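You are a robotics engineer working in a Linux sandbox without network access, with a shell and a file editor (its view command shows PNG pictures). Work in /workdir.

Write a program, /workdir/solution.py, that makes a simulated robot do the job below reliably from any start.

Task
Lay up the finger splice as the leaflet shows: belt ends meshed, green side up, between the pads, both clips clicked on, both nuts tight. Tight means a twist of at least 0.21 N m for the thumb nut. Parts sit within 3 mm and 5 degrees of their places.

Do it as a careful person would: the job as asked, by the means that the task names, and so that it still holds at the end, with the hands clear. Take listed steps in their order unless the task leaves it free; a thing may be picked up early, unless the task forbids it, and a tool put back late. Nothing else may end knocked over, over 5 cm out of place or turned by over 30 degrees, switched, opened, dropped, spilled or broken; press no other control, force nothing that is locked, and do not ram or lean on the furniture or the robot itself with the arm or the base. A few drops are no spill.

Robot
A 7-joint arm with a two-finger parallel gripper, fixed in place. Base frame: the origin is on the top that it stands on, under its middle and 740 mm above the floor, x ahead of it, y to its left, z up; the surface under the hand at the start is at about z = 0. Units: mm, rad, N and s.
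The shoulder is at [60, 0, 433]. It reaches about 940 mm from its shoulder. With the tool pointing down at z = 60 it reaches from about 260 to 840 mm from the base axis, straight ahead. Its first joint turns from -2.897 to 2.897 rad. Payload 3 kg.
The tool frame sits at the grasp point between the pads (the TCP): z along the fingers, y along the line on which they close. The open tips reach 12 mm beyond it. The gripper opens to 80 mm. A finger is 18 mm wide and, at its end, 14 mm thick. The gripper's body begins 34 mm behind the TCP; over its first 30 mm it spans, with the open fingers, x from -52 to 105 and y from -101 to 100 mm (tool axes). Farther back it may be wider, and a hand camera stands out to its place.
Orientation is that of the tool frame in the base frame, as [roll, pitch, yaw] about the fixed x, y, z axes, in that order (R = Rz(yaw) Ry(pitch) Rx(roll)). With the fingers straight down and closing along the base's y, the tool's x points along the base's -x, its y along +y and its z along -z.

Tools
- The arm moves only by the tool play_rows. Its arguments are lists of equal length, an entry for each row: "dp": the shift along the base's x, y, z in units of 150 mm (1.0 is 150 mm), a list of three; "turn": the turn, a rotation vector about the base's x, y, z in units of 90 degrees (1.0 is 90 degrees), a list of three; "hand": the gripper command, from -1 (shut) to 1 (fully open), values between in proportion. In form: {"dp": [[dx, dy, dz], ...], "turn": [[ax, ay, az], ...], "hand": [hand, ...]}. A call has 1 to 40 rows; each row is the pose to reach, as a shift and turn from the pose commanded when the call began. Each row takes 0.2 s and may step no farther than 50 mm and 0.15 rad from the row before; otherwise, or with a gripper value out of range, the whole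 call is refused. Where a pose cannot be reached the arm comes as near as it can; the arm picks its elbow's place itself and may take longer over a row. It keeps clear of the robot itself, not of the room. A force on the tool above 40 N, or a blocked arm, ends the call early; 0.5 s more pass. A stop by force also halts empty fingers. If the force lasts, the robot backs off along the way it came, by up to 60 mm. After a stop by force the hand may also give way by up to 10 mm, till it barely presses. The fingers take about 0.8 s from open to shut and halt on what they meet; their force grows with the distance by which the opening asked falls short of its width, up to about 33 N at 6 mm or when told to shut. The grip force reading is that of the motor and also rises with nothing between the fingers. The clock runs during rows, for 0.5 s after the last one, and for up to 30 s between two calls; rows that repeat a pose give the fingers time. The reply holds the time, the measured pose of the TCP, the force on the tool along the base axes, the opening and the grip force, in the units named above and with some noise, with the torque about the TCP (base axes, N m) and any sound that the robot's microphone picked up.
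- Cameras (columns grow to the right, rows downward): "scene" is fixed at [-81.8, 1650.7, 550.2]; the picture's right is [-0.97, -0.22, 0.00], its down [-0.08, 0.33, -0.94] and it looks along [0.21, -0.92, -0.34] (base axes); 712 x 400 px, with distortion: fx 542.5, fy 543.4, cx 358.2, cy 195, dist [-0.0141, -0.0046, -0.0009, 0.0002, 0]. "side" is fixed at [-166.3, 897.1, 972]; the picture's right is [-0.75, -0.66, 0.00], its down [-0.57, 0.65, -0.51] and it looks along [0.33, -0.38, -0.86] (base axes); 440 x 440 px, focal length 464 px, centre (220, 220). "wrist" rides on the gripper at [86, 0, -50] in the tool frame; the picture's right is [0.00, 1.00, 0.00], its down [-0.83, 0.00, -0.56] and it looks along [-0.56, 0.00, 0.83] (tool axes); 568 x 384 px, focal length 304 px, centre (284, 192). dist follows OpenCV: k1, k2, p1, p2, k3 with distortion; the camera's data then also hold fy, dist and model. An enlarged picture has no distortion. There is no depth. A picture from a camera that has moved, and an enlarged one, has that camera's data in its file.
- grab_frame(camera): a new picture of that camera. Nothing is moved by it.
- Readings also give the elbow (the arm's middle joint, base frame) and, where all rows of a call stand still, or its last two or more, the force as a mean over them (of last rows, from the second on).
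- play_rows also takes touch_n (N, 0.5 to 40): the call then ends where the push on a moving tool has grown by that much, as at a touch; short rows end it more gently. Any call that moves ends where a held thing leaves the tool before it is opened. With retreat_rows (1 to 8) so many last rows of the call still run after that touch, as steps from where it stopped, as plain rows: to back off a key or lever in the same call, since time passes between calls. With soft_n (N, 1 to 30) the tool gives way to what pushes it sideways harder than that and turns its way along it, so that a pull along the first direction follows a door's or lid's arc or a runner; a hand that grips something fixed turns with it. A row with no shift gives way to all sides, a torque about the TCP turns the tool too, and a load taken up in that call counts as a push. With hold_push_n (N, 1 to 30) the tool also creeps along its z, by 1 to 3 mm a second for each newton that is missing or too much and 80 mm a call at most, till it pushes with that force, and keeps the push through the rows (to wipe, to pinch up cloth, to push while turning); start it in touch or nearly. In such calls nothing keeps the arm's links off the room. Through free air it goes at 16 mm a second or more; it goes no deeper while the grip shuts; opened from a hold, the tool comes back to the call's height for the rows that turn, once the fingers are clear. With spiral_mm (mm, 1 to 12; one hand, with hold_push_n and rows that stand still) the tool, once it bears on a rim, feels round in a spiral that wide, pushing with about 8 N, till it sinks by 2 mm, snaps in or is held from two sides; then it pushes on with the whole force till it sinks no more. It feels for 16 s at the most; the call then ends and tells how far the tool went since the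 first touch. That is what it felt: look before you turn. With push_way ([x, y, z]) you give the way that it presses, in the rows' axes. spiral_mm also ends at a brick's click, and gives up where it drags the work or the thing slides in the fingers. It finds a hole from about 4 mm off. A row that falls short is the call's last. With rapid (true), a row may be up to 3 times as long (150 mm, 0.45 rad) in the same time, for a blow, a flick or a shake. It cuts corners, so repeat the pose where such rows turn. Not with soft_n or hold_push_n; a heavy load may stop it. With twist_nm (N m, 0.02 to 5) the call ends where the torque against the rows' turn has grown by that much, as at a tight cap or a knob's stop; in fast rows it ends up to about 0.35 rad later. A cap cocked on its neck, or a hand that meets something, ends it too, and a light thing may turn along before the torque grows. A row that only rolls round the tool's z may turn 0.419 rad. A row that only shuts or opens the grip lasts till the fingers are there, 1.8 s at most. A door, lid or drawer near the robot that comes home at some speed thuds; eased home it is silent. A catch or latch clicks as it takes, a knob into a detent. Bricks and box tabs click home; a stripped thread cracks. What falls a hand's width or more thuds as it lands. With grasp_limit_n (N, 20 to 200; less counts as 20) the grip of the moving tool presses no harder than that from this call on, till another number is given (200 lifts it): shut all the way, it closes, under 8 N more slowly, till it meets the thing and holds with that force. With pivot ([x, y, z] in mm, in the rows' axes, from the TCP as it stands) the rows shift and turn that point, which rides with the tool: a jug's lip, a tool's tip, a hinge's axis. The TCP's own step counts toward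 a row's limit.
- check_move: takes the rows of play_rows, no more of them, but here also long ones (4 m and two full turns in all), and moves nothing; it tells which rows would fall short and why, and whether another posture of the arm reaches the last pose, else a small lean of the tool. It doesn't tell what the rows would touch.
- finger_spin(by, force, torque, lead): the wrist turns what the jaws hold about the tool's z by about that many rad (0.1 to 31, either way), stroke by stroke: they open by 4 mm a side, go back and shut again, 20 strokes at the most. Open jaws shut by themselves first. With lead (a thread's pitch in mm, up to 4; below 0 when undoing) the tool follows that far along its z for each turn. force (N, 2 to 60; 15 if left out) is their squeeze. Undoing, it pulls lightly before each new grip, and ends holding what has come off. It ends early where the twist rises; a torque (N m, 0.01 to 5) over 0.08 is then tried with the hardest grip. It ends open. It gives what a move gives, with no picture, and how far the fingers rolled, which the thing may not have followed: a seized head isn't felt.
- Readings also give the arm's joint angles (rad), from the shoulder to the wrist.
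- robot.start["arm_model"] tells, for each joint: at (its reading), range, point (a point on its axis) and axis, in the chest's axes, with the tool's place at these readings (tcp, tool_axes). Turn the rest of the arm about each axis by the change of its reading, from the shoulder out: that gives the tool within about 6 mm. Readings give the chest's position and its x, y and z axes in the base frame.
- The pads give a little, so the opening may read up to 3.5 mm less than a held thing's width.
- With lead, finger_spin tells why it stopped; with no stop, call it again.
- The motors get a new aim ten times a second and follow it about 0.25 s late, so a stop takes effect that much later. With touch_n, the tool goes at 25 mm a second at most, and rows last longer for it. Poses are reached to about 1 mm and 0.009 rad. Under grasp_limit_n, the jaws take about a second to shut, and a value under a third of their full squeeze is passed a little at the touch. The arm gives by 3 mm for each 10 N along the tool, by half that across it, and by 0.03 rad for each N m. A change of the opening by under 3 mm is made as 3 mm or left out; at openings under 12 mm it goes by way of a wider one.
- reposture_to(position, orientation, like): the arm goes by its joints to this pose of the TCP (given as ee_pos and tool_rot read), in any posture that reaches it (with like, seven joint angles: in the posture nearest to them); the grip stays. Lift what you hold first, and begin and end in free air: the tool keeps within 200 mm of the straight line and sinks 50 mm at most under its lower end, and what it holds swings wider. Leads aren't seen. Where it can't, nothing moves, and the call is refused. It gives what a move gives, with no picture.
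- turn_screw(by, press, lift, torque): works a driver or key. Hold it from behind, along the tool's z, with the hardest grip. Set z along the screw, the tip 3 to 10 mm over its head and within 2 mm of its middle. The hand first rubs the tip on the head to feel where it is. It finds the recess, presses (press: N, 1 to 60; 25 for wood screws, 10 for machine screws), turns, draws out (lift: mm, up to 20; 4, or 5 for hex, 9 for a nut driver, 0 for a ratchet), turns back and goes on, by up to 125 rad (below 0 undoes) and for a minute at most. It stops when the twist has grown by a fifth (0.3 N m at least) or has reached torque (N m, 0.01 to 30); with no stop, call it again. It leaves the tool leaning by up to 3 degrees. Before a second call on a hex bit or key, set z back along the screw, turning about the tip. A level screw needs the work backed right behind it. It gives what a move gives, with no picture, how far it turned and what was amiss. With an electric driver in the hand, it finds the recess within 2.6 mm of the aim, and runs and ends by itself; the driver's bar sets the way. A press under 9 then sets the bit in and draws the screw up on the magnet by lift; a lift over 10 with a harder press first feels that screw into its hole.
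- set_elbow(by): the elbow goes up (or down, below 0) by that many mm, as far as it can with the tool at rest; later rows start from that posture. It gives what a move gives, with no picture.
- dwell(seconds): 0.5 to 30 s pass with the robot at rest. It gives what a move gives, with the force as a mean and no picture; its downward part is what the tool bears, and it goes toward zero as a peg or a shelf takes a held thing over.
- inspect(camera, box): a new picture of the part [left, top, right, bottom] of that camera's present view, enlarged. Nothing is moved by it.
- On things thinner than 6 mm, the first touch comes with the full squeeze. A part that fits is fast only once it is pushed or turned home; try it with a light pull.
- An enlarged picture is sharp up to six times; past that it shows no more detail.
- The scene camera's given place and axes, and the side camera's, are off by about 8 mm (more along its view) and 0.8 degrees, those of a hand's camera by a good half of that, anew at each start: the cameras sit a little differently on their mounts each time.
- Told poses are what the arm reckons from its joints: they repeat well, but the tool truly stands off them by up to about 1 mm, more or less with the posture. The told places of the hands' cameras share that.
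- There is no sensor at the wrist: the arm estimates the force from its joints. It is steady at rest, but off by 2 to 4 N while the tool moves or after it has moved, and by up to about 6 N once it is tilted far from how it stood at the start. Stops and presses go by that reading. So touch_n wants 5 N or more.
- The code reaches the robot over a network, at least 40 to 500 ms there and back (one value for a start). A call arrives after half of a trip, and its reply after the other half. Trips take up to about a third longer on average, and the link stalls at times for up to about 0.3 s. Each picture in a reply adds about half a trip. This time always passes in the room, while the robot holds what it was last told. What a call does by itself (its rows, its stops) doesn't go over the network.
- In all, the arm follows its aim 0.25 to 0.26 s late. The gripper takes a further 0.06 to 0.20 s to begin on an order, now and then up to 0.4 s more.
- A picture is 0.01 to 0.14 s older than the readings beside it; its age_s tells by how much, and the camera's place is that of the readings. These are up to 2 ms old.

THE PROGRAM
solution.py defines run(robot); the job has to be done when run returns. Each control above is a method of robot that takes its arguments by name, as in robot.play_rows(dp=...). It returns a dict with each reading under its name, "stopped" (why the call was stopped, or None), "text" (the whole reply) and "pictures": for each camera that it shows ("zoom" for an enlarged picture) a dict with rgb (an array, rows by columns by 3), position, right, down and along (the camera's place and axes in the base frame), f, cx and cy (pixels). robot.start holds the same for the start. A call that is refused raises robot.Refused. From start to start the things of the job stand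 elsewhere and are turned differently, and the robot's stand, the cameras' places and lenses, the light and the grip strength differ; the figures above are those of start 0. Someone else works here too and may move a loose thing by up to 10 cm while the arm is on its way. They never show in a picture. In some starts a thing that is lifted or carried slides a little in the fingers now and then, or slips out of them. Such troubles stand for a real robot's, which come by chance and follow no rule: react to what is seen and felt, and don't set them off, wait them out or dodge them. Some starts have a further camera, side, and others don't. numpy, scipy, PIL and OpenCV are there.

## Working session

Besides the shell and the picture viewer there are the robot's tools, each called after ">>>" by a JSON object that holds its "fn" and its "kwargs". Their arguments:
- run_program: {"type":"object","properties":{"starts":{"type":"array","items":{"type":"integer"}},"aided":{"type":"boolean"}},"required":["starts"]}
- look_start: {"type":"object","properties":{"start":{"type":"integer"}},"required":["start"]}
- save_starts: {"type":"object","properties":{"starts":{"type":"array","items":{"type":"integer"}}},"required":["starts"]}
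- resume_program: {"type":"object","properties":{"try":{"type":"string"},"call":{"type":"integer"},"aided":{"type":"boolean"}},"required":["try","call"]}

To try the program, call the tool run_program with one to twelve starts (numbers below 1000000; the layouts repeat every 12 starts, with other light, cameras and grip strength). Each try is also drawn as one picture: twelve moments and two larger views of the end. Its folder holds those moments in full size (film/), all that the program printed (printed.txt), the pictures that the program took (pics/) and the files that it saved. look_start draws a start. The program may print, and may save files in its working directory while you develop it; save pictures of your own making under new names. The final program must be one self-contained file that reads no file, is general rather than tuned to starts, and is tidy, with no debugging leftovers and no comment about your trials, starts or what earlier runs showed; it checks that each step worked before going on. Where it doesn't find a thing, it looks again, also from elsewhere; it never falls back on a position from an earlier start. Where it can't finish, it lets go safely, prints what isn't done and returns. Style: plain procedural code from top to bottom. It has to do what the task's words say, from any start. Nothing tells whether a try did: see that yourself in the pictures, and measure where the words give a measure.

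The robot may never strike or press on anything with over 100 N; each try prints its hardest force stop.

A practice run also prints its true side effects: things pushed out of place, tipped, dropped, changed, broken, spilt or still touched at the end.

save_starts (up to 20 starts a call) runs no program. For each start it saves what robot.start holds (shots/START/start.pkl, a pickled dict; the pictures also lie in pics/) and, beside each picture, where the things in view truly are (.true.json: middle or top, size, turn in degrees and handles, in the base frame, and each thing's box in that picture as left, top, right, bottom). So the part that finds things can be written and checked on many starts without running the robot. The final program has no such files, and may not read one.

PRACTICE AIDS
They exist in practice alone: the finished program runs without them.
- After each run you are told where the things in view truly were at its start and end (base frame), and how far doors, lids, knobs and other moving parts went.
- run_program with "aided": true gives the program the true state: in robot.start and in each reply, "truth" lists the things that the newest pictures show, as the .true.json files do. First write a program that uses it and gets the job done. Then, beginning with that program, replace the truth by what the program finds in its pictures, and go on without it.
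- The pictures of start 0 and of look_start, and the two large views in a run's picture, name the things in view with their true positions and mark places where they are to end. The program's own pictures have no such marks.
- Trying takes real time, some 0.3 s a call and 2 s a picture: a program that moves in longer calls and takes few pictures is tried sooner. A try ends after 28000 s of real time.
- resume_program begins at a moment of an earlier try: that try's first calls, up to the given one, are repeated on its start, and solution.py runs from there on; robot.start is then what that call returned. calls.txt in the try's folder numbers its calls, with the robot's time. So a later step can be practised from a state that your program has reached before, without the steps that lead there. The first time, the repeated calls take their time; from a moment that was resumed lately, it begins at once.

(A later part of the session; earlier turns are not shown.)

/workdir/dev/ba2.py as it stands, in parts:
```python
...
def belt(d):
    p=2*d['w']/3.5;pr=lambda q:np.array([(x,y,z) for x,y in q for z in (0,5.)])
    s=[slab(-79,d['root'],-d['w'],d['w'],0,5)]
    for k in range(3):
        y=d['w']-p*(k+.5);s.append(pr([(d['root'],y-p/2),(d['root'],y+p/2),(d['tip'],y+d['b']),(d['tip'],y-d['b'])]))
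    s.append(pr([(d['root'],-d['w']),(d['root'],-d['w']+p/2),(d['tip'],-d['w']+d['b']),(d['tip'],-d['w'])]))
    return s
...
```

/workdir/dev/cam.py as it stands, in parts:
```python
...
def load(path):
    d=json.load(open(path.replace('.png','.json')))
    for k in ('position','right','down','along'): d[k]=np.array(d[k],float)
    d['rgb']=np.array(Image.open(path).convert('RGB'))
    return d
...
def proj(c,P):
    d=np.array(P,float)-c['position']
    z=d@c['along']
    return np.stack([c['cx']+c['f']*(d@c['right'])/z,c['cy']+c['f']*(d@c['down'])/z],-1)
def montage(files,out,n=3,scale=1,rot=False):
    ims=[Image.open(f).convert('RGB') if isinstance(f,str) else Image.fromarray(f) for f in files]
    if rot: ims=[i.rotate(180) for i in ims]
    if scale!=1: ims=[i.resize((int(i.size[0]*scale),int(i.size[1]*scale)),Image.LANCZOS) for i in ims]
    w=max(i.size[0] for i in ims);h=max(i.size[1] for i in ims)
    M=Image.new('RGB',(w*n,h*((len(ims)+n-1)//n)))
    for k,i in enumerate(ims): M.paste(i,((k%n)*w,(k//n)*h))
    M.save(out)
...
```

>>> {"fn": "run_program", "kwargs": {"starts": [12,13,14,15,16,17,18,19,20,21,22,23]}}

```text
start 12: the program ran to its end; ended at 14 s after 9 calls; force stops 0; side effects: none; picture: runs/009_start12/film.png
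truly, at the start (base frame, mm): fingered belt end middle [119.0, 717.0, 17.0], turned -51.0 degrees; silicone pad middle [131.0, 269.0, 5.0], turned -39.0 degrees; fingered belt end middle [176.0, 763.0, 17.0], turned -51.0 degrees; silicone pad middle [242.0, 49.0, 5.0], turned 158.0 degrees; pressure plate middle [376.0, -34.0, 6.0], turned 65.0 degrees; hold-down clip middle [363.0, 694.0, 14.0], turned -77.0 degrees; thumb nut middle [379.0, 233.0, 9.0], turned -58.0 degrees; hold-down clip middle [348.0, 619.0, 14.0], turned -118.0 degrees; thumb nut middle [274.0, 154.0, 9.0], turned -57.0 degrees; belt rest middle [142.0, 747.0, 7.0], turned -51.0 degrees
truly, at the end (base frame, mm): fingered belt end middle [119.0, 717.0, 17.0], turned -51.0 degrees; silicone pad middle [131.0, 269.0, 5.0], turned -39.0 degrees; fingered belt end middle [176.0, 763.0, 17.0], turned -51.0 degrees; silicone pad middle [242.0, 49.0, 5.0], turned 158.0 degrees; pressure plate middle [376.0, -34.0, 6.0], turned 65.0 degrees; hold-down clip middle [363.0, 694.0, 14.0], turned -77.0 degrees; thumb nut middle [379.0, 233.0, 9.0], turned -58.0 degrees; hold-down clip middle [348.0, 619.0, 14.0], turned -118.0 degrees; thumb nut middle [274.0, 154.0, 9.0], turned -57.0 degrees
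[ 0.4 -0.4 -0.2] [0.84, -0.496, 0.206, 2.087, 0.07, 1.834, -0.099] 4.8

start 13: the program ran to its end; ended at 10 s after 9 calls; force stops 0; side effects: none; picture: runs/009_start13/film.png
truly, at the start (base frame, mm): fingered belt end middle [616.0, 545.0, 17.0], turned -102.0 degrees; silicone pad middle [287.0, 198.0, 5.0], turned -92.0 degrees; fingered belt end middle [688.0, 529.0, 17.0], turned -102.0 degrees; silicone pad middle [319.0, 9.0, 5.0], turned -107.0 degrees; pressure plate middle [568.0, 98.0, 6.0], turned 14.0 degrees; hold-down clip middle [726.0, 391.0, 9.0], turned 33.0 degrees; thumb nut middle [459.0, -42.0, 9.0], turned -121.0 degrees; hold-down clip middle [726.0, 276.0, 9.0], turned -24.0 degrees; thumb nut middle [415.0, -88.0, 9.0], turned -151.0 degrees; leaflet middle [739.0, -7.0, 133.0], turned -136.0 degrees
truly, at the end (base frame, mm): fingered belt end middle [616.0, 545.0, 17.0], turned -102.0 degrees; silicone pad middle [287.0, 198.0, 5.0], turned -92.0 degrees; fingered belt end middle [688.0, 529.0, 17.0], turned -102.0 degrees; silicone pad middle [319.0, 9.0, 5.0], turned -107.0 degrees; pressure plate middle [568.0, 98.0, 6.0], turned 14.0 degrees; hold-down clip middle [726.0, 391.0, 9.0], turned 33.0 degrees; thumb nut middle [459.0, -42.0, 9.0], turned -121.0 degrees; hold-down clip middle [726.0, 276.0, 9.0], turned -24.0 degrees; thumb nut middle [415.0, -88.0, 9.0], turned -151.0 degrees
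[-0.3  0.2  0.2] [0.836, -0.496, 0.213, 2.084, 0.068, 1.836, -0.099] 3.1

start 14: the program ran to its end; ended at 14 s after 9 calls; force stops 0; side effects: none; picture: runs/009_start14/film.png
truly, at the start (base frame, mm): fingered belt end middle [559.0, 470.0, 17.0], turned -121.0 degrees; silicone pad middle [239.0, 20.0, 5.0], turned -132.0 degrees; fingered belt end middle [622.0, 432.0, 17.0], turned -121.0 degrees; silicone pad middle [277.0, -66.0, 5.0], turned -153.0 degrees; pressure plate middle [258.0, -286.0, 6.0], turned -25.0 degrees; hold-down clip middle [709.0, 267.0, 9.0], turned -134.0 degrees; thumb nut middle [320.0, -137.0, 9.0], turned 162.0 degrees; hold-down clip middle [834.0, 274.0, 14.0], turned -135.0 degrees; thumb nut middle [229.0, -123.0, 9.0], turned -108.0 degrees; leaflet middle [641.0, -87.0, 133.0], turned -146.0 degrees
truly, at the end (base frame, mm): fingered belt end middle [559.0, 470.0, 17.0], turned -121.0 degrees; silicone pad middle [239.0, 20.0, 5.0], turned -132.0 degrees; fingered belt end middle [622.0, 432.0, 17.0], turned -121.0 degrees; silicone pad middle [277.0, -66.0, 5.0], turned -153.0 degrees; pressure plate middle [258.0, -286.0, 6.0], turned -25.0 degrees; hold-down clip middle [709.0, 267.0, 9.0], turned -134.0 degrees; thumb nut middle [320.0, -137.0, 9.0], turned 162.0 degrees; hold-down clip middle [834.0, 274.0, 14.0], turned -135.0 degrees; thumb nut middle [229.0, -123.0, 9.0], turned -108.0 degrees
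[-0.3 -0.   0.2] [-1.372, -0.489, 0.178, 2.084, 0.058, 1.836, -0.089] 5.0

start 15: the program ran to its end; ended at 12 s after 9 calls; force stops 0; side effects: none; picture: runs/009_start15/film.png
truly, at the start (base frame, mm): fingered belt end middle [681.0, 431.0, 17.0], turned -141.0 degrees; silicone pad middle [244.0, 128.0, 5.0], turned -162.0 degrees; fingered belt end middle [727.0, 373.0, 17.0], turned -141.0 degrees; silicone pad middle [187.0, -52.0, 5.0], turned -128.0 degrees; pressure plate middle [435.0, -66.0, 6.0], turned 161.0 degrees; hold-down clip middle [681.0, 221.0, 9.0], turned 45.0 degrees; thumb nut middle [353.0, -21.0, 9.0], turned -142.0 degrees; hold-down clip middle [807.0, 302.0, 9.0], turned -80.0 degrees; thumb nut middle [308.0, -50.0, 9.0], turned -165.0 degrees; leaflet middle [668.0, -120.0, 133.0], turned -140.0 degrees
truly, at the end (base frame, mm): fingered belt end middle [681.0, 431.0, 17.0], turned -141.0 degrees; silicone pad middle [244.0, 128.0, 5.0], turned -162.0 degrees; fingered belt end middle [727.0, 373.0, 17.0], turned -141.0 degrees; silicone pad middle [187.0, -52.0, 5.0], turned -128.0 degrees; pressure plate middle [435.0, -66.0, 6.0], turned 161.0 degrees; hold-down clip middle [681.0, 221.0, 9.0], turned 45.0 degrees; thumb nut middle [353.0, -21.0, 9.0], turned -142.0 degrees; hold-down clip middle [807.0, 302.0, 9.0], turned -80.0 degrees; thumb nut middle [308.0, -50.0, 9.0], turned -165.0 degrees
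[ 0.   0.1 -0.3] [-1.381, -0.489, 0.183, 2.084, 0.061, 1.838, -0.091] 4.3

start 16: the program ran to its end; ended at 14 s after 9 calls; force stops 0; side effects: none; picture: runs/009_start16/film.png
truly, at the start (base frame, mm): fingered belt end middle [585.0, 331.0, 17.0], turned -146.0 degrees; silicone pad middle [256.0, -143.0, 5.0], turned -110.0 degrees; fingered belt end middle [626.0, 269.0, 17.0], turned -146.0 degrees; silicone pad middle [137.0, -175.0, 5.0], turned -143.0 degrees; pressure plate middle [445.0, -78.0, 6.0], turned -75.0 degrees; hold-down clip middle [623.0, 47.0, 9.0], turned -34.0 degrees; thumb nut middle [334.0, -225.0, 9.0], turned -170.0 degrees; hold-down clip middle [820.0, 270.0, 9.0], turned 16.0 degrees; thumb nut middle [186.0, -212.0, 9.0], turned 158.0 degrees; leaflet middle [745.0, -93.0, 133.0], turned -138.0 degrees
truly, at the end (base frame, mm): fingered belt end middle [585.0, 331.0, 17.0], turned -146.0 degrees; silicone pad middle [256.0, -143.0, 5.0], turned -110.0 degrees; fingered belt end middle [626.0, 269.0, 17.0], turned -146.0 degrees; silicone pad middle [137.0, -175.0, 5.0], turned -143.0 degrees; pressure plate middle [445.0, -78.0, 6.0], turned -75.0 degrees; hold-down clip middle [623.0, 47.0, 9.0], turned -34.0 degrees; thumb nut middle [334.0, -225.0, 9.0], turned -170.0 degrees; hold-down clip middle [820.0, 270.0, 9.0], turned 16.0 degrees; thumb nut middle [186.0, -212.0, 9.0], turned 158.0 degrees
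[ 0.5 -0.2  0.3] [-1.375, -0.487, 0.182, 2.08, 0.059, 1.84, -0.086] 5.5

start 17: the program ran to its end; ended at 11 s after 9 calls; force stops 0; side effects: none; picture: runs/009_start17/film.png
truly, at the start (base frame, mm): fingered belt end middle [608.0, 409.0, 17.0], turned -108.0 degrees; silicone pad middle [193.0, 31.0, 5.0], turned -14.0 degrees; fingered belt end middle [679.0, 386.0, 17.0], turned -108.0 degrees; silicone pad middle [225.0, -55.0, 5.0], turned -113.0 degrees; pressure plate middle [540.0, -26.0, 6.0], turned 155.0 degrees; hold-down clip middle [775.0, 190.0, 9.0], turned 50.0 degrees; thumb nut middle [311.0, -67.0, 9.0], turned -105.0 degrees; hold-down clip middle [818.0, 344.0, 9.0], turned -46.0 degrees; thumb nut middle [243.0, -138.0, 9.0], turned -168.0 degrees; belt rest middle [646.0, 406.0, 7.0], turned -108.0 degrees; leaflet middle [757.0, -61.0, 133.0], turned -134.0 degrees
truly, at the end (base frame, mm): fingered belt end middle [608.0, 409.0, 17.0], turned -108.0 degrees; silicone pad middle [193.0, 31.0, 5.0], turned -14.0 degrees; fingered belt end middle [679.0, 386.0, 17.0], turned -108.0 degrees; silicone pad middle [225.0, -55.0, 5.0], turned -113.0 degrees; pressure plate middle [540.0, -26.0, 6.0], turned 155.0 degrees; hold-down clip middle [775.0, 190.0, 9.0], turned 50.0 degrees; thumb nut middle [311.0, -67.0, 9.0], turned -105.0 degrees; hold-down clip middle [818.0, 344.0, 9.0], turned -46.0 degrees; thumb nut middle [243.0, -138.0, 9.0], turned -168.0 degrees
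[-0.7  0.1 -0. ] [0.838, -0.494, 0.211, 2.086, 0.07, 1.836, -0.099] 3.4

start 18: the program ran to its end; ended at 12 s after 9 calls; force stops 0; side effects: none; picture: runs/009_start18/film.png
truly, at the start (base frame, mm): fingered belt end middle [598.0, 355.0, 17.0], turned -154.0 degrees; silicone pad middle [191.0, 23.0, 5.0], turned -119.0 degrees; fingered belt end middle [630.0, 288.0, 17.0], turned -154.0 degrees; silicone pad middle [143.0, -133.0, 5.0], turned 68.0 degrees; pressure plate middle [464.0, -50.0, 6.0], turned 30.0 degrees; hold-down clip middle [576.0, 98.0, 14.0], turned -158.0 degrees; thumb nut middle [244.0, -213.0, 9.0], turned -133.0 degrees; hold-down clip middle [680.0, 125.0, 9.0], turned 108.0 degrees; thumb nut middle [98.0, -221.0, 9.0], turned 137.0 degrees; leaflet middle [612.0, -234.0, 133.0], turned -135.0 degrees
truly, at the end (base frame, mm): fingered belt end middle [598.0, 355.0, 17.0], turned -154.0 degrees; silicone pad middle [191.0, 23.0, 5.0], turned -119.0 degrees; fingered belt end middle [630.0, 288.0, 17.0], turned -154.0 degrees; silicone pad middle [143.0, -133.0, 5.0], turned 68.0 degrees; pressure plate middle [464.0, -50.0, 6.0], turned 30.0 degrees; hold-down clip middle [576.0, 98.0, 14.0], turned -158.0 degrees; thumb nut middle [244.0, -213.0, 9.0], turned -133.0 degrees; hold-down clip middle [680.0, 125.0, 9.0], turned 108.0 degrees; thumb nut middle [98.0, -221.0, 9.0], turned 137.0 degrees
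[-0.4  0.2  0.3] [-1.381, -0.49, 0.183, 2.084, 0.061, 1.838, -0.091] 4.3

start 19: the program ran to its end; ended at 10 s after 9 calls; force stops 0; side effects: none; picture: runs/009_start19/film.png
truly, at the start (base frame, mm): fingered belt end middle [131.0, 784.0, 17.0], turned -109.0 degrees; silicone pad middle [78.0, 310.0, 5.0], turned -125.0 degrees; fingered belt end middle [201.0, 760.0, 17.0], turned -109.0 degrees; silicone pad middle [192.0, 77.0, 5.0], turned -101.0 degrees; pressure plate middle [372.0, 382.0, 6.0], turned -131.0 degrees; hold-down clip middle [369.0, 687.0, 14.0], turned -95.0 degrees; thumb nut middle [290.0, 155.0, 9.0], turned -4.0 degrees; hold-down clip middle [432.0, 738.0, 9.0], turned -81.0 degrees; thumb nut middle [414.0, 133.0, 9.0], turned -124.0 degrees; belt rest middle [169.0, 781.0, 7.0], turned -109.0 degrees
truly, at the end (base frame, mm): fingered belt end middle [131.0, 784.0, 17.0], turned -109.0 degrees; silicone pad middle [78.0, 310.0, 5.0], turned -125.0 degrees; fingered belt end middle [201.0, 760.0, 17.0], turned -109.0 degrees; silicone pad middle [192.0, 77.0, 5.0], turned -101.0 degrees; pressure plate middle [372.0, 382.0, 6.0], turned -131.0 degrees; hold-down clip middle [369.0, 687.0, 14.0], turned -95.0 degrees; thumb nut middle [290.0, 155.0, 9.0], turned -4.0 degrees; hold-down clip middle [432.0, 738.0, 9.0], turned -81.0 degrees; thumb nut middle [414.0, 133.0, 9.0], turned -124.0 degrees
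[-0.4 -0.1 -0.1] [0.845, -0.494, 0.206, 2.084, 0.066, 1.836, -0.096] 4.1

start 20: the program ran to its end; ended at 10 s after 9 calls; force stops 0; side effects: none; picture: runs/009_start20/film.png
truly, at the start (base frame, mm): fingered belt end middle [590.0, 573.0, 17.0], turned -111.0 degrees; silicone pad middle [268.0, 229.0, 5.0], turned -96.0 degrees; fingered belt end middle [659.0, 547.0, 17.0], turned -111.0 degrees; silicone pad middle [186.0, 142.0, 5.0], turned -155.0 degrees; pressure plate middle [508.0, 109.0, 6.0], turned -106.0 degrees; hold-down clip middle [633.0, 301.0, 14.0], turned -136.0 degrees; thumb nut middle [375.0, -5.0, 9.0], turned -123.0 degrees; hold-down clip middle [715.0, 413.0, 9.0], turned -94.0 degrees; thumb nut middle [281.0, 13.0, 9.0], turned -167.0 degrees; leaflet middle [785.0, 97.0, 133.0], turned -133.0 degrees
truly, at the end (base frame, mm): fingered belt end middle [590.0, 573.0, 17.0], turned -111.0 degrees; silicone pad middle [268.0, 229.0, 5.0], turned -96.0 degrees; fingered belt end middle [659.0, 547.0, 17.0], turned -111.0 degrees; silicone pad middle [186.0, 142.0, 5.0], turned -155.0 degrees; pressure plate middle [508.0, 109.0, 6.0], turned -106.0 degrees; hold-down clip middle [633.0, 301.0, 14.0], turned -136.0 degrees; thumb nut middle [375.0, -5.0, 9.0], turned -123.0 degrees; hold-down clip middle [715.0, 413.0, 9.0], turned -94.0 degrees; thumb nut middle [281.0, 13.0, 9.0], turned -167.0 degrees
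[-0.6 -0.5  0.1] [0.831, -0.499, 0.216, 2.087, 0.07, 1.834, -0.105] 3.1

start 21: the program ran to its end; ended at 12 s after 9 calls; force stops 0; side effects: none; picture: runs/009_start21/film.png
truly, at the start (base frame, mm): fingered belt end middle [757.0, -105.0, 17.0], turned -146.0 degrees; silicone pad middle [230.0, -246.0, 5.0], turned -151.0 degrees; fingered belt end middle [799.0, -166.0, 17.0], turned -146.0 degrees; silicone pad middle [144.0, -150.0, 5.0], turned -54.0 degrees; pressure plate middle [374.0, -372.0, 6.0], turned -110.0 degrees; hold-down clip middle [687.0, -305.0, 14.0], turned -158.0 degrees; thumb nut middle [152.0, -337.0, 9.0], turned -151.0 degrees; hold-down clip middle [714.0, -389.0, 9.0], turned 61.0 degrees; thumb nut middle [119.0, -271.0, 9.0], turned -162.0 degrees
truly, at the end (base frame, mm): fingered belt end middle [757.0, -105.0, 17.0], turned -146.0 degrees; silicone pad middle [230.0, -246.0, 5.0], turned -151.0 degrees; fingered belt end middle [799.0, -166.0, 17.0], turned -146.0 degrees; silicone pad middle [144.0, -150.0, 5.0], turned -54.0 degrees; pressure plate middle [374.0, -372.0, 6.0], turned -110.0 degrees; hold-down clip middle [687.0, -305.0, 14.0], turned -158.0 degrees; thumb nut middle [152.0, -337.0, 9.0], turned -151.0 degrees; hold-down clip middle [714.0, -389.0, 9.0], turned 61.0 degrees; thumb nut middle [119.0, -271.0, 9.0], turned -162.0 degrees
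[ 0.  -0.  -0.3] [-1.377, -0.49, 0.183, 2.084, 0.059, 1.836, -0.086] 4.4

start 22: the program ran to its end; ended at 11 s after 9 calls; force stops 0; side effects: none; picture: runs/009_start22/film.png
truly, at the start (base frame, mm): fingered belt end middle [591.0, 470.0, 17.0], turned -124.0 degrees; silicone pad middle [319.0, 153.0, 5.0], turned -168.0 degrees; fingered belt end middle [652.0, 429.0, 17.0], turned -124.0 degrees; silicone pad middle [211.0, 109.0, 5.0], turned -139.0 degrees; pressure plate middle [521.0, -31.0, 6.0], turned 115.0 degrees; hold-down clip middle [766.0, 171.0, 9.0], turned -77.0 degrees; thumb nut middle [354.0, -172.0, 9.0], turned -146.0 degrees; hold-down clip middle [840.0, 309.0, 9.0], turned 50.0 degrees; thumb nut middle [239.0, -109.0, 9.0], turned -149.0 degrees; belt rest middle [626.0, 457.0, 7.0], turned -124.0 degrees
truly, at the end (base frame, mm): fingered belt end middle [591.0, 470.0, 17.0], turned -124.0 degrees; silicone pad middle [319.0, 153.0, 5.0], turned -168.0 degrees; fingered belt end middle [652.0, 429.0, 17.0], turned -124.0 degrees; silicone pad middle [211.0, 109.0, 5.0], turned -139.0 degrees; pressure plate middle [521.0, -31.0, 6.0], turned 115.0 degrees; hold-down clip middle [766.0, 171.0, 9.0], turned -77.0 degrees; thumb nut middle [354.0, -172.0, 9.0], turned -146.0 degrees; hold-down clip middle [840.0, 309.0, 9.0], turned 50.0 degrees; thumb nut middle [239.0, -109.0, 9.0], turned -149.0 degrees
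[ 0.3 -0.2 -0.1] [0.841, -0.49, 0.208, 2.082, 0.065, 1.838, -0.098] 3.8

start 23: the program ran to its end; ended at 13 s after 9 calls; force stops 0; side effects: none; picture: runs/009_start23/film.png
truly, at the start (base frame, mm): fingered belt end middle [758.0, -187.0, 17.0], turned 177.0 degrees; silicone pad middle [219.0, -228.0, 5.0], turned 107.0 degrees; fingered belt end middle [754.0, -261.0, 17.0], turned 177.0 degrees; silicone pad middle [64.0, -331.0, 5.0], turned 171.0 degrees; pressure plate middle [271.0, -24.0, 6.0], turned -109.0 degrees; hold-down clip middle [674.0, -435.0, 14.0], turned 167.0 degrees; thumb nut middle [233.0, -297.0, 9.0], turned 177.0 degrees; hold-down clip middle [767.0, -414.0, 9.0], turned 30.0 degrees; thumb nut middle [5.0, -230.0, 9.0], turned -7.0 degrees
truly, at the end (base frame, mm): fingered belt end middle [758.0, -187.0, 17.0], turned 177.0 degrees; silicone pad middle [219.0, -228.0, 5.0], turned 107.0 degrees; fingered belt end middle [754.0, -261.0, 17.0], turned 177.0 degrees; silicone pad middle [64.0, -331.0, 5.0], turned 171.0 degrees; pressure plate middle [271.0, -24.0, 6.0], turned -109.0 degrees; hold-down clip middle [674.0, -435.0, 14.0], turned 167.0 degrees; thumb nut middle [233.0, -297.0, 9.0], turned 177.0 degrees; hold-down clip middle [767.0, -414.0, 9.0], turned 30.0 degrees; thumb nut middle [5.0, -230.0, 9.0], turned -7.0 degrees
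[-0.3  0.5  0.3] [-1.379, -0.492, 0.182, 2.086, 0.063, 1.836, -0.087] 4.7
```

```bash
cd /workdir; python3 - <<'E'
import sys,glob,pickle; sys.path.insert(0,'dev')
from cam import *
ims=[]
for s in (18,19,23):
    o=pickle.load(open(f'runs/009_start{s}/survey.pkl','rb'))
    ims+=[r['pictures']['wrist']['rgb'] for r in o]
print(o[0]['pictures']['wrist'].keys(), o[0]['text'])
montage(ims,'pics/m.png',4,0.8)
E
```

```text
dict_keys(['position', 'right', 'down', 'along', 'f', 'cx', 'cy', 'age_s', 'rgb']) taken
```

View /workdir/pics/m.png

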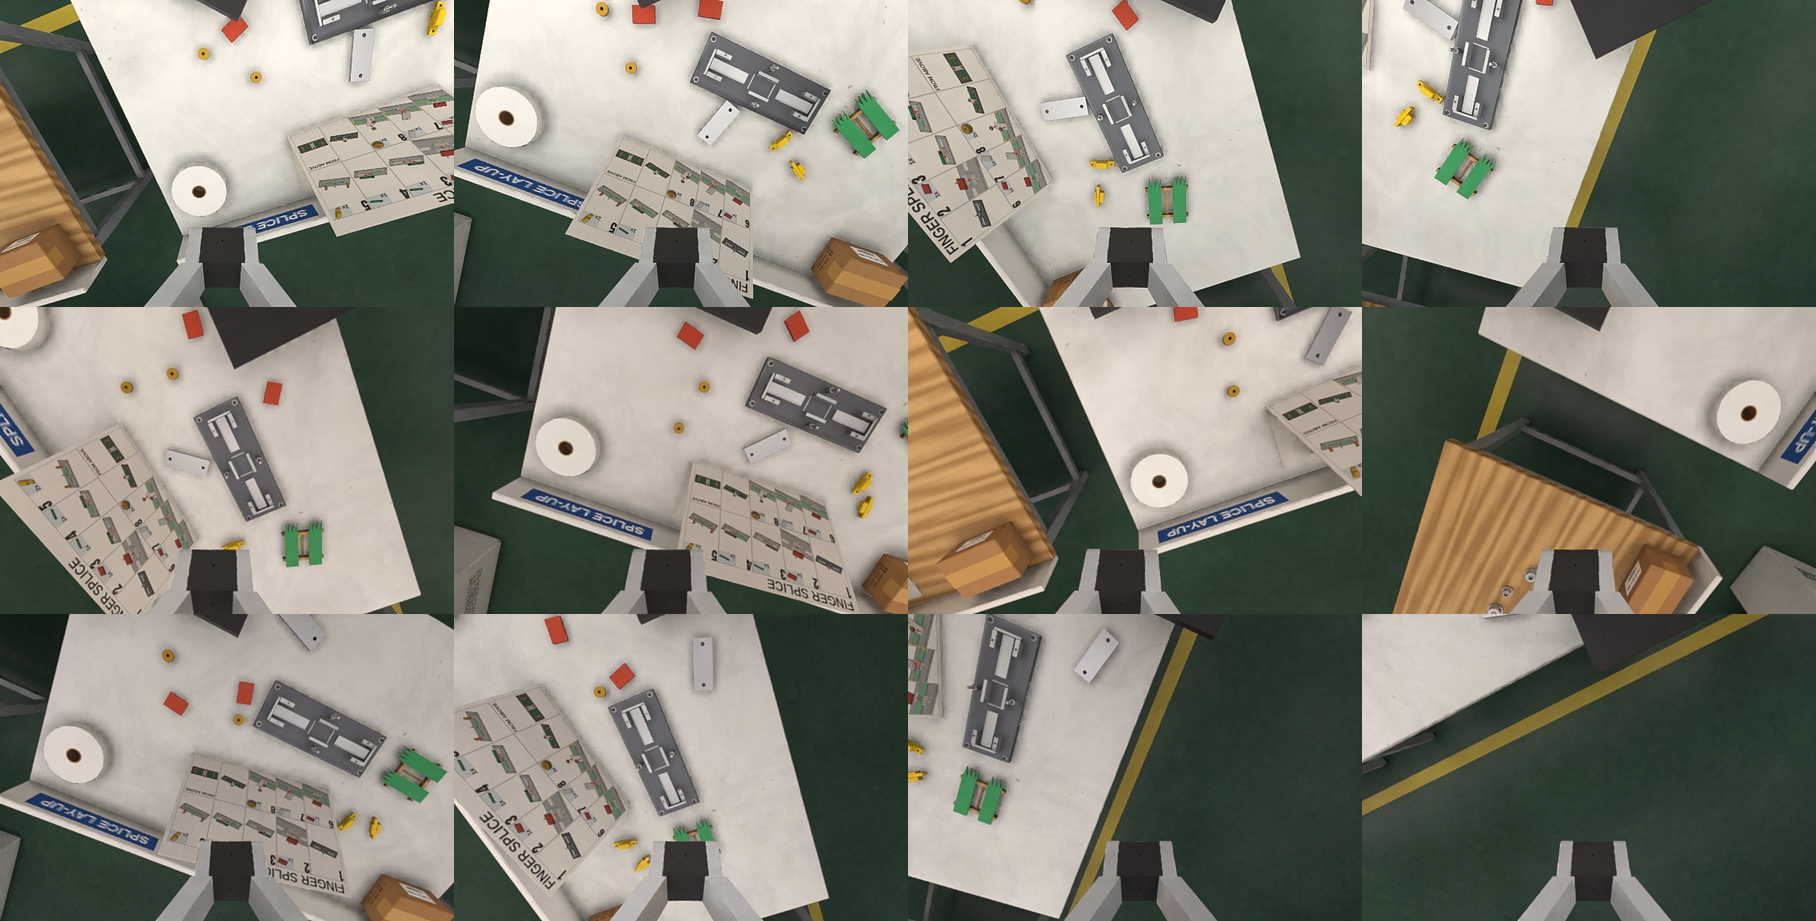

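```bash
mkdir -p /workdir/src; cd /workdir; cat > src/a_geometry.py <<'E'
"""Lay up a finger splice in its jig: pad, two belt ends, two clips, pad, plate and two nuts.

Lengths are in mm and poses are 4 x 4 matrices. Every thing is modelled as a few convex solids,
which serve both to find it in the wrist camera's pictures and to keep the hand clear of it.
What is known about the work cell is kept in one dict, `cell`.
"""
import functools
import itertools

import cv2
import numpy as np
from numpy.linalg import inv, norm
from scipy.optimize import least_squares
from scipy.spatial import ConvexHull
from scipy.spatial.transform import Rotation


# ---------------------------------------------------------------- poses

def turn(x=0.0, y=0.0, z=0.0):
    """Rotation by so many degrees about the fixed x, y and z axes, in that order."""
    return Rotation.from_euler('xyz', [x, y, z], degrees=True).as_matrix()


def frame(place=(0, 0, 0), axes=np.eye(3)):
    pose = np.eye(4)
    pose[:3, :3], pose[:3, 3] = axes, place
    return pose


def carry(pose, points):
    return np.asarray(points, float) @ pose[:3, :3].T + pose[:3, 3]


def nudge(pose, step):
    """The pose shifted by step[:3] and turned about its own origin by the rotation vector step[3:]."""
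    return frame(pose[:3, 3] + step[:3], Rotation.from_rotvec(step[3:]).as_matrix() @ pose[:3, :3])


def offset(pose, origin):
    """The step that nudges origin into pose."""
    return np.r_[pose[:3, 3] - origin[:3, 3], Rotation.from_matrix(pose[:3, :3] @ origin[:3, :3].T).as_rotvec()]


def raised(pose, height):
    return frame((0, 0, height)) @ pose


def bearing(vector):
    return np.degrees(np.arctan2(vector[1], vector[0]))


def wrap(degrees):
    return (degrees + 180) % 360 - 180


# ---------------------------------------------------------------- solids

def slab(x0, x1, y0, y1, z0, z1, chamfer=0.0):
    corners = np.array(list(itertools.product((x0, x1), (y0, y1), (z0, z1))), float)
    if not chamfer:
        return corners
    inward = np.sign(corners.mean(0) - corners) * chamfer
    return np.concatenate([corners + inward * keep for keep in 1 - np.eye(3)])


def lathe(x, y, profile, sides=16):
    angles = np.arange(sides) * 2 * np.pi / sides
    return np.array([(x + r * np.cos(a), y + r * np.sin(a), z) for r, z in profile for a in angles])


def extrude(axis, low, high, section):
    return np.array([np.insert(np.array(point, float), axis, end) for end in (low, high) for point in section])


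def mirrored(solids, axis):
    return solids + [solid * np.where(np.arange(3) == axis, -1, 1) for solid in solids]


def face_planes(solid):
    planes = []
    for plane in ConvexHull(solid).equations:
        if not any(np.abs(plane - other).max() < 1e-4 for other in planes):
            planes.append(plane)
    return np.array(planes)


def distance(faces, points):
    """A lower bound of each point's distance from the solids with these faces; negative inside."""
    return np.min([(points @ planes[:, :3].T + planes[:, 3]).max(1) for planes in faces], axis=0)


def shape(solids, step, holes=()):
    """A model: its solids, their faces, and points along the edges with the two faces that meet there.

    A hole is (x, y, z, radius, facing) and adds a circle on a level face.
    """
    faces = [face_planes(solid) for solid in solids]
    rows = []
    for solid, planes in zip(solids, faces):
        on = np.abs(solid @ planes[:, :3].T + planes[:, 3]) < 1e-4
        for i, j in zip(*np.nonzero(np.triu(on.T.astype(int) @ on, 1) >= 2)):
            first, last = solid[on[:, i] & on[:, j]][[0, -1]]
            length = norm(last - first)
            count = max(1, int(length / step))
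            rows += [(first + (last - first) * (k + 0.5) / count, (last - first) / length, planes[i, :3], planes[j, :3])
                     for k in range(count)]
    rows = np.array(rows)
    point, _, one, other = rows.transpose(1, 0, 2)
    covered = np.minimum(distance(faces, point + 0.05 * (one - other)), distance(faces, point + 0.05 * (other - one)))
    rows = rows[(covered > 0) | (distance(faces, point + 0.05 * (one + other)) < 0)]
    for x, y, z, radius, facing in holes:
        rim = [(np.cos(a), np.sin(a)) for a in np.arange(20) * np.pi / 10]
        rows = np.r_[rows, [((x + radius * c, y + radius * s, z), (-s, c, 0), (0, 0, facing), (0, 0, 0)) for c, s in rim]]
    corners = np.concatenate(solids)
    return dict(solids=solids, faces=faces, corners=corners, points=rows[:, 0], tangents=rows[:, 1],
                normals=rows[:, 2:], middle=(corners.min(0) + corners.max(0)) / 2,
                radius=norm(corners.max(0) - corners.min(0)) / 2)


# ---------------------------------------------------------------- the things of the job

def jig_solids():
    """The jig about the middle of its foot, with x along the belt."""
    wall = [(20.5, 16), (29.5, 16), (29.5, 37), (22.5, 37), (20.5, 34)]
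    guide = [(20.5, 16), (32.5, 16), (32.5, 37), (22.5, 37), (20.5, 34)]
    end = mirrored([extrude(0, 106, 145, guide), lathe(122, 28, [(2.5, 37), (2.5, 43.2), (1.3, 45)], 8)], 1)
    end += [slab(145.5, 153, -32.5, 32.5, 16, 33, 1.2), slab(46, 145, -14, 14, 16, 26, 0.8),
            slab(28.5, 31.5, -20, 20, 16, 19)]
    side = [extrude(0, -28, 28, wall), lathe(0, 48, [(8, 16), (8, 39.5), (6.5, 41)]),
            lathe(0, 48, [(4, 41), (4, 64.9), (3, 66.4)])]
    return [slab(-175, 175, -66, 66, 0, 16, 2)] + mirrored(end, 0) + mirrored(side, 1)


def belt_solids():
    """A belt end with its three and a half fingers towards +x."""
    pitch = 40 / 3.5
    fingers = [[(47, y - pitch / 2), (47, y + pitch / 2), (79, y + 0.45), (79, y - 0.45)]
               for y in 20 - pitch * np.array([0.5, 1.5, 2.5])]
    fingers.append([(47, -20), (47, pitch / 2 - 20), (79, -19.55), (79, -20)])
    return [slab(-79, 47, -20, 20, -2.5, 2.5)] + [extrude(2, -2.5, 2.5, outline) for outline in fingers]


@functools.lru_cache(None)
def hand_shape(opening):
    """The hand in the tool frame, with its fingers so far apart."""
    tip = slab(-9, 9, 0, 14, -9, 12)
    shank = np.r_[extrude(0, -9, 9, [(1, -9), (15, -9)]), extrude(0, -11, 11, [(14, -35), (32, -35)])]
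    fingers = mirrored([solid + (0, opening / 2, 0) for solid in (tip, shank)], 1)
    body = extrude(1, -101, 101, [(-20, -34), (20, -34), (32, -75), (32, -100), (-32, -100), (-32, -75)])
    camera = extrude(1, -23, 23, [(96, -43), (106, -63), (89, -79), (30, -95), (30, -80), (76, -56)])
    wrist = [lathe(0, 0, [(46, -100), (46, -200)], 8), slab(-30, 30, -88, 0, -140, -105),
             lathe(0, 0, [(60, -165), (130, -190), (130, -270)], 8)]
    return shape(fingers + [body, camera, slab(-52, -30, -16, 16, -85, -47)] + wrist, 7)


JIG = shape(jig_solids(), 3)
JIG_FOOT = shape(jig_solids()[:1], 5)
LEAFLET = shape([extrude(0, -210, 210, [(96, 0), (-96, 265), (-96, 0)])], 15)
STAND = shape([slab(-190, 150, -125, 210, 66, 100), lathe(40, 0, [(100, 100), (90, 500)], 8)], 15)
REST = shape([slab(-58, -46, -65, 65, 0, 14), slab(34, 46, -65, 65, 0, 14), slab(-46, 34, -15, 15, 0, 8)], 5)
SHAPES = {
    'pad': shape([slab(-28, 28, -20, 20, -5, 5, 1.2)], 1.5),
    'belt': shape(belt_solids(), 2),
    'clip': shape([slab(-9, 9, -18, 18, -14.5, -8.5, 1), slab(-8.7, 8.7, -36, 36, -8.5, 0.5),
                   slab(-9, 9, -17, 17, 0.5, 14.5, 2)], 1.5),
    'plate': shape([slab(-25, 25, -62, 62, -6, 6)], 2,
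                   [(0, y, 6 * up, 5.1, up) for y in (-48, 48) for up in (-1, 1)]),
    'nut': shape([lathe(0, 0, [(15, -4), (15, 9)], 24), lathe(0, 0, [(10, -9), (10, -4)], 24)], 2,
                 [(0, 0, 9 * up, 4.35, up) for up in (-1, 1)]),
}
E
cat > dev/mk.sh <<'E'
#!/bin/bash
# builds core.py (clean) and solution.py (clean + optional debug tail)
cd /workdir
python3 - "$1" <<'P'
import sys,glob
t='\n\n'.join(open(f).read() for f in sorted(glob.glob('src/*.py')))
open('dev/core.py','w').write(t)
if sys.argv[1]: t+='\n\n'+open('dev/'+sys.argv[1]).read()
open('solution.py','w').write(t)
P
E
chmod +x dev/mk.sh; dev/mk.sh; python3 - <<'E'
import sys,glob,pickle,time; sys.path.insert(0,'dev')
t=time.time()
from core import *
print(time.time()-t,len(JIG['points']),{k:len(v['points']) for k,v in SHAPES.items()},len(hand_shape(80)['points']))
import cam
# finger overlay, start 1 (open) 
f=sorted(glob.glob('runs/004_start1/pics/*wrist.png'))
c=cam.load(f[3]); 
print(open('runs/004_start1/calls.txt').read()[:600])
st=pickle.load(open('shots/1/start.pkl','rb'))
p=st['pictures']['wrist']
tool=frame(st['ee_pos'],Rotation.from_euler('xyz',st['tool_rot']).as_matrix())
told=frame(p['position'],np.c_[p['right'],p['down'],p['along']])
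mount=inv(tool)@told@frame([-1.2,1.3,-11.1],turn(0,-.13,.18));print(np.round(mount,3))
ims=[]
for rgb,op in ((p['rgb'],80),(cam.load(sorted(glob.glob('runs/008_start1/pics/*wrist.png'))[-1])['rgb'],80)):
    im=cv2.resize(rgb[240:],None,fx=3,fy=3,interpolation=cv2.INTER_CUBIC)
    for s in hand_shape(op)['solids'][:4]:
        m=shape([s],1); q=carry(inv(mount),m['points']); uv=q[:,:2]/q[:,2:]*p['f']+[p['cx'],p['cy']-240]
        for u in uv*3: cv2.circle(im,(int(u[0]),int(u[1])),1,(255,0,0),-1)
    ims.append(im)
cam.montage(ims,'pics/m.png',1)
E
```

```text
0.511028528213501 4180 {'pad': 544, 'belt': 588, 'clip': 860, 'plate': 452, 'nut': 328} 1202
1 1.8 s play_rows
2 4.2 s play_rows
3 4.3 s grab_frame
4 4.5 s inspect
5 4.6 s inspect
6 4.7 s inspect
7 6.6 s play_rows
8 6.7 s grab_frame
9 6.8 s inspect
10 7.0 s inspect
11 7.1 s inspect
12 10.6 s play_rows
13 10.7 s grab_frame
14 10.8 s inspect
15 11.0 s inspect
16 11.1 s inspect
17 13.2 s play_rows
18 13.3 s grab_frame
19 13.4 s inspect
20 13.6 s inspect
21 13.7 s inspect
22 17.2 s play_rows
23 17.3 s grab_frame
24 17.4 s inspect
25 17.6 s inspect
26 17.7 s inspect
27 21.1 s play_rows
28 21.2 s grab_frame
29 21.4 s inspect
30 21.5 s inspect
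31 23.4 s play_rows
32 23.5 s grab_frame
33 23.6
[[-5.0000e-03 -8.2700e-01 -5.6300e-01  9.0875e+01]
 [ 1.0000e+00 -5.0000e-03 -2.0000e-03  4.3900e-01]
 [-1.0000e-03 -5.6300e-01  8.2700e-01 -5.8807e+01]
 [ 0.0000e+00  0.0000e+00  0.0000e+00  1.0000e+00]]
```

View /workdir/pics/m.png

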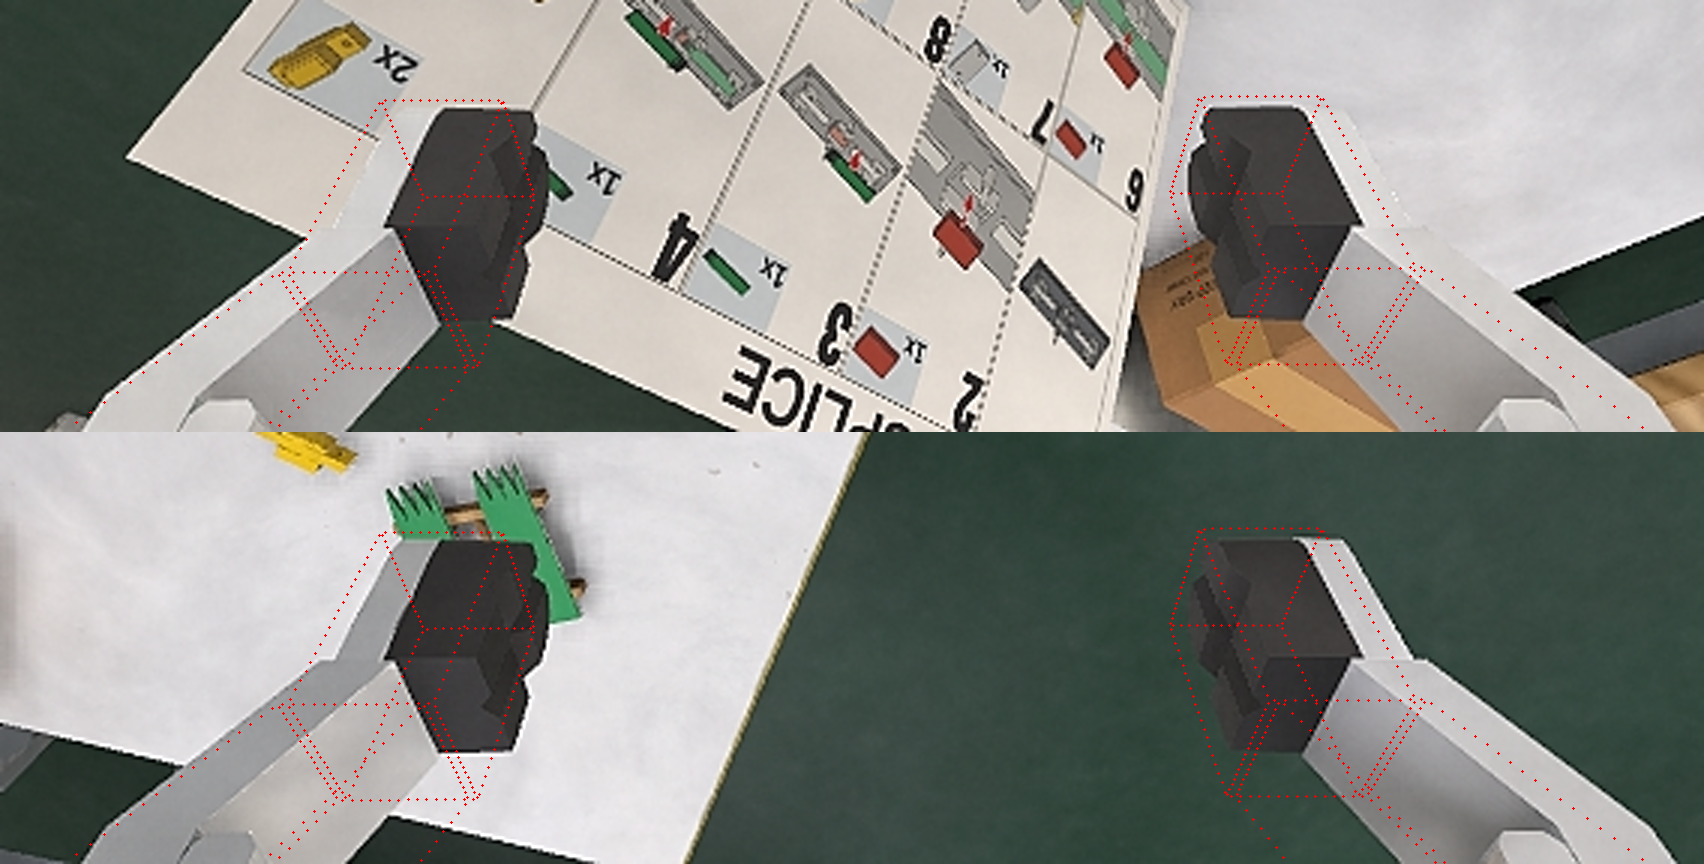

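```bash
cd /workdir; cat > dev/truth.py <<'E'
import json,glob,numpy as np
KIND={'fingered belt end':'belt','silicone pad':'pad','pressure plate':'plate','hold-down clip':'clip','thumb nut':'nut','leaflet':'leaflet','belt rest':'rest'}
def truth(s):
    T={}
    for f in glob.glob(f'/workdir/shots/{s%12}/pics/*.true.json'):
        for o in json.load(open(f))['things']:
            T[(KIND[o['name']],tuple(np.round(o['centre']).astype(int)))]=o
    return [(k[0],np.array(o['centre']),o['yaw'],o['tilt']) for k,o in sorted(T.items())]
E
python3 - <<'E'
import sys,glob,pickle,time; sys.path.insert(0,'/workdir/dev')
import numpy as np,cv2,cam
from truth import truth
for s in range(12,24):
    o=pickle.load(open(f'/workdir/runs/009_start{s}/survey.pkl','rb'))
    if s==12: print(o[0].keys())
    P=[r['pictures']['wrist'] for r in o]
    px=np.concatenate([p['rgb'][:280].reshape(-1,3) for p in P]).astype(float)
    g=px.mean(1); w=np.median(px[g>np.percentile(g,85)],0)
    out={}
    for k,c,y,t in truth(s):
        if k in('leaflet','plate'): continue
        for p in P:
            for q in('position','right','down','along'): p[q]=np.array(p[q])
            u,v=cam.proj(p,c).astype(int)
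            if 15<u<550 and 15<v<270:
                h=cv2.cvtColor((p['rgb'][v-12:v+13,u-12:u+13]/w).astype(np.float32),cv2.COLOR_RGB2HSV).reshape(-1,3)
                h=h[h[:,1]>0.4]
                if k=='belt': h=h[h[:,0]>90]
                if k=='rest': h=h[h[:,0]<90]
                if len(h)>10: out.setdefault(k,[]).append(h)
    print(s,w,[round(np.percentile(p['rgb'][:280].mean(2),90)) for p in P],' '.join(f"{k} h{np.percentile(np.concatenate(v)[:,0],[10,50,90]).round().astype(int)} s{np.median(np.concatenate(v)[:,1]):.2f} v{np.median(np.concatenate(v)[:,2]):.2f}" for k,v in out.items()))
E
```

```text
dict_keys(['stopped', 'text', 'taken', 'pictures'])
12 [223. 230. 231.] [217, 223, 210, 246] belt h[142 143 144] s0.57 v0.67 clip h[45 47 48] s0.76 v0.82 nut h[40 41 42] s0.67 v0.70 pad h[7 8 9] s0.69 v0.77
13 [216. 207. 198.] [206, 209, 203, 192] clip h[44 47 48] s0.79 v1.00 nut h[37 40 41] s0.69 v0.62 pad h[ 8  9 10] s0.71 v0.85
14 [236. 235. 233.] [229, 231, 236, 232] belt h[142 143 143] s0.57 v0.72 clip h[46 48 49] s0.80 v0.90 nut h[40 42 42] s0.68 v0.75 pad h[8 9 9] s0.70 v0.83
15 [221. 210. 188.] [206, 207, 205, 174] belt h[138 140 141] s0.57 v0.59 clip h[44 48 49] s0.80 v0.87 nut h[39 42 43] s0.69 v0.81 pad h[ 9  9 10] s0.71 v0.81
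16 [221. 218. 214.] [206, 227, 198, 192] belt h[141 142 143] s0.56 v0.64 clip h[45 47 48] s0.75 v0.90 nut h[39 42 43] s0.68 v0.78 pad h[8 9 9] s0.69 v0.81 rest h[31 33 34] s0.42 v0.64
17 [251. 241. 232.] [238, 233, 247, 233] belt h[140 142 142] s0.55 v0.70 clip h[44 48 50] s0.72 v0.97 nut h[38 41 42] s0.67 v0.81 pad h[8 9 9] s0.69 v0.82
18 [243. 237. 226.] [238, 234, 222, 222] belt h[141 142 143] s0.57 v0.64 clip h[45 47 49] s0.77 v0.87 nut h[40 42 42] s0.67 v0.87 pad h[8 9 9] s0.70 v0.81
19 [217. 206. 195.] [202, 198, 212, 197] clip h[43 46 48] s0.79 v0.82 nut h[38 41 42] s0.69 v0.76 pad h[ 8  9 10] s0.71 v0.78
20 [239. 241. 230.] [241, 226, 233, 224] clip h[45 47 49] s0.77 v0.88 nut h[39 41 42] s0.68 v0.76 pad h[ 8  9 10] s0.70 v0.80
21 [198. 201. 206.] [213, 190, 195, 180] belt h[141 142 143] s0.60 v0.68 clip h[45 47 48] s0.80 v0.97 nut h[38 40 41] s0.69 v0.64 pad h[7 8 9] s0.70 v0.78
22 [206. 209. 212.] [208, 195, 211, 207] belt h[141 142 143] s0.58 v0.69 clip h[44 47 48] s0.79 v1.01 nut h[38 40 42] s0.69 v0.71 pad h[7 8 9] s0.70 v0.78 rest h[29 31 31] s0.41 v0.57
23 [204. 196. 188.] [188, 196, 191, 200] belt h[140 141 142] s0.56 v0.67 clip h[43 46 47] s0.73 v0.85 nut h[38 41 42] s0.68 v0.76 pad h[8 9 9] s0.69 v0.82
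```

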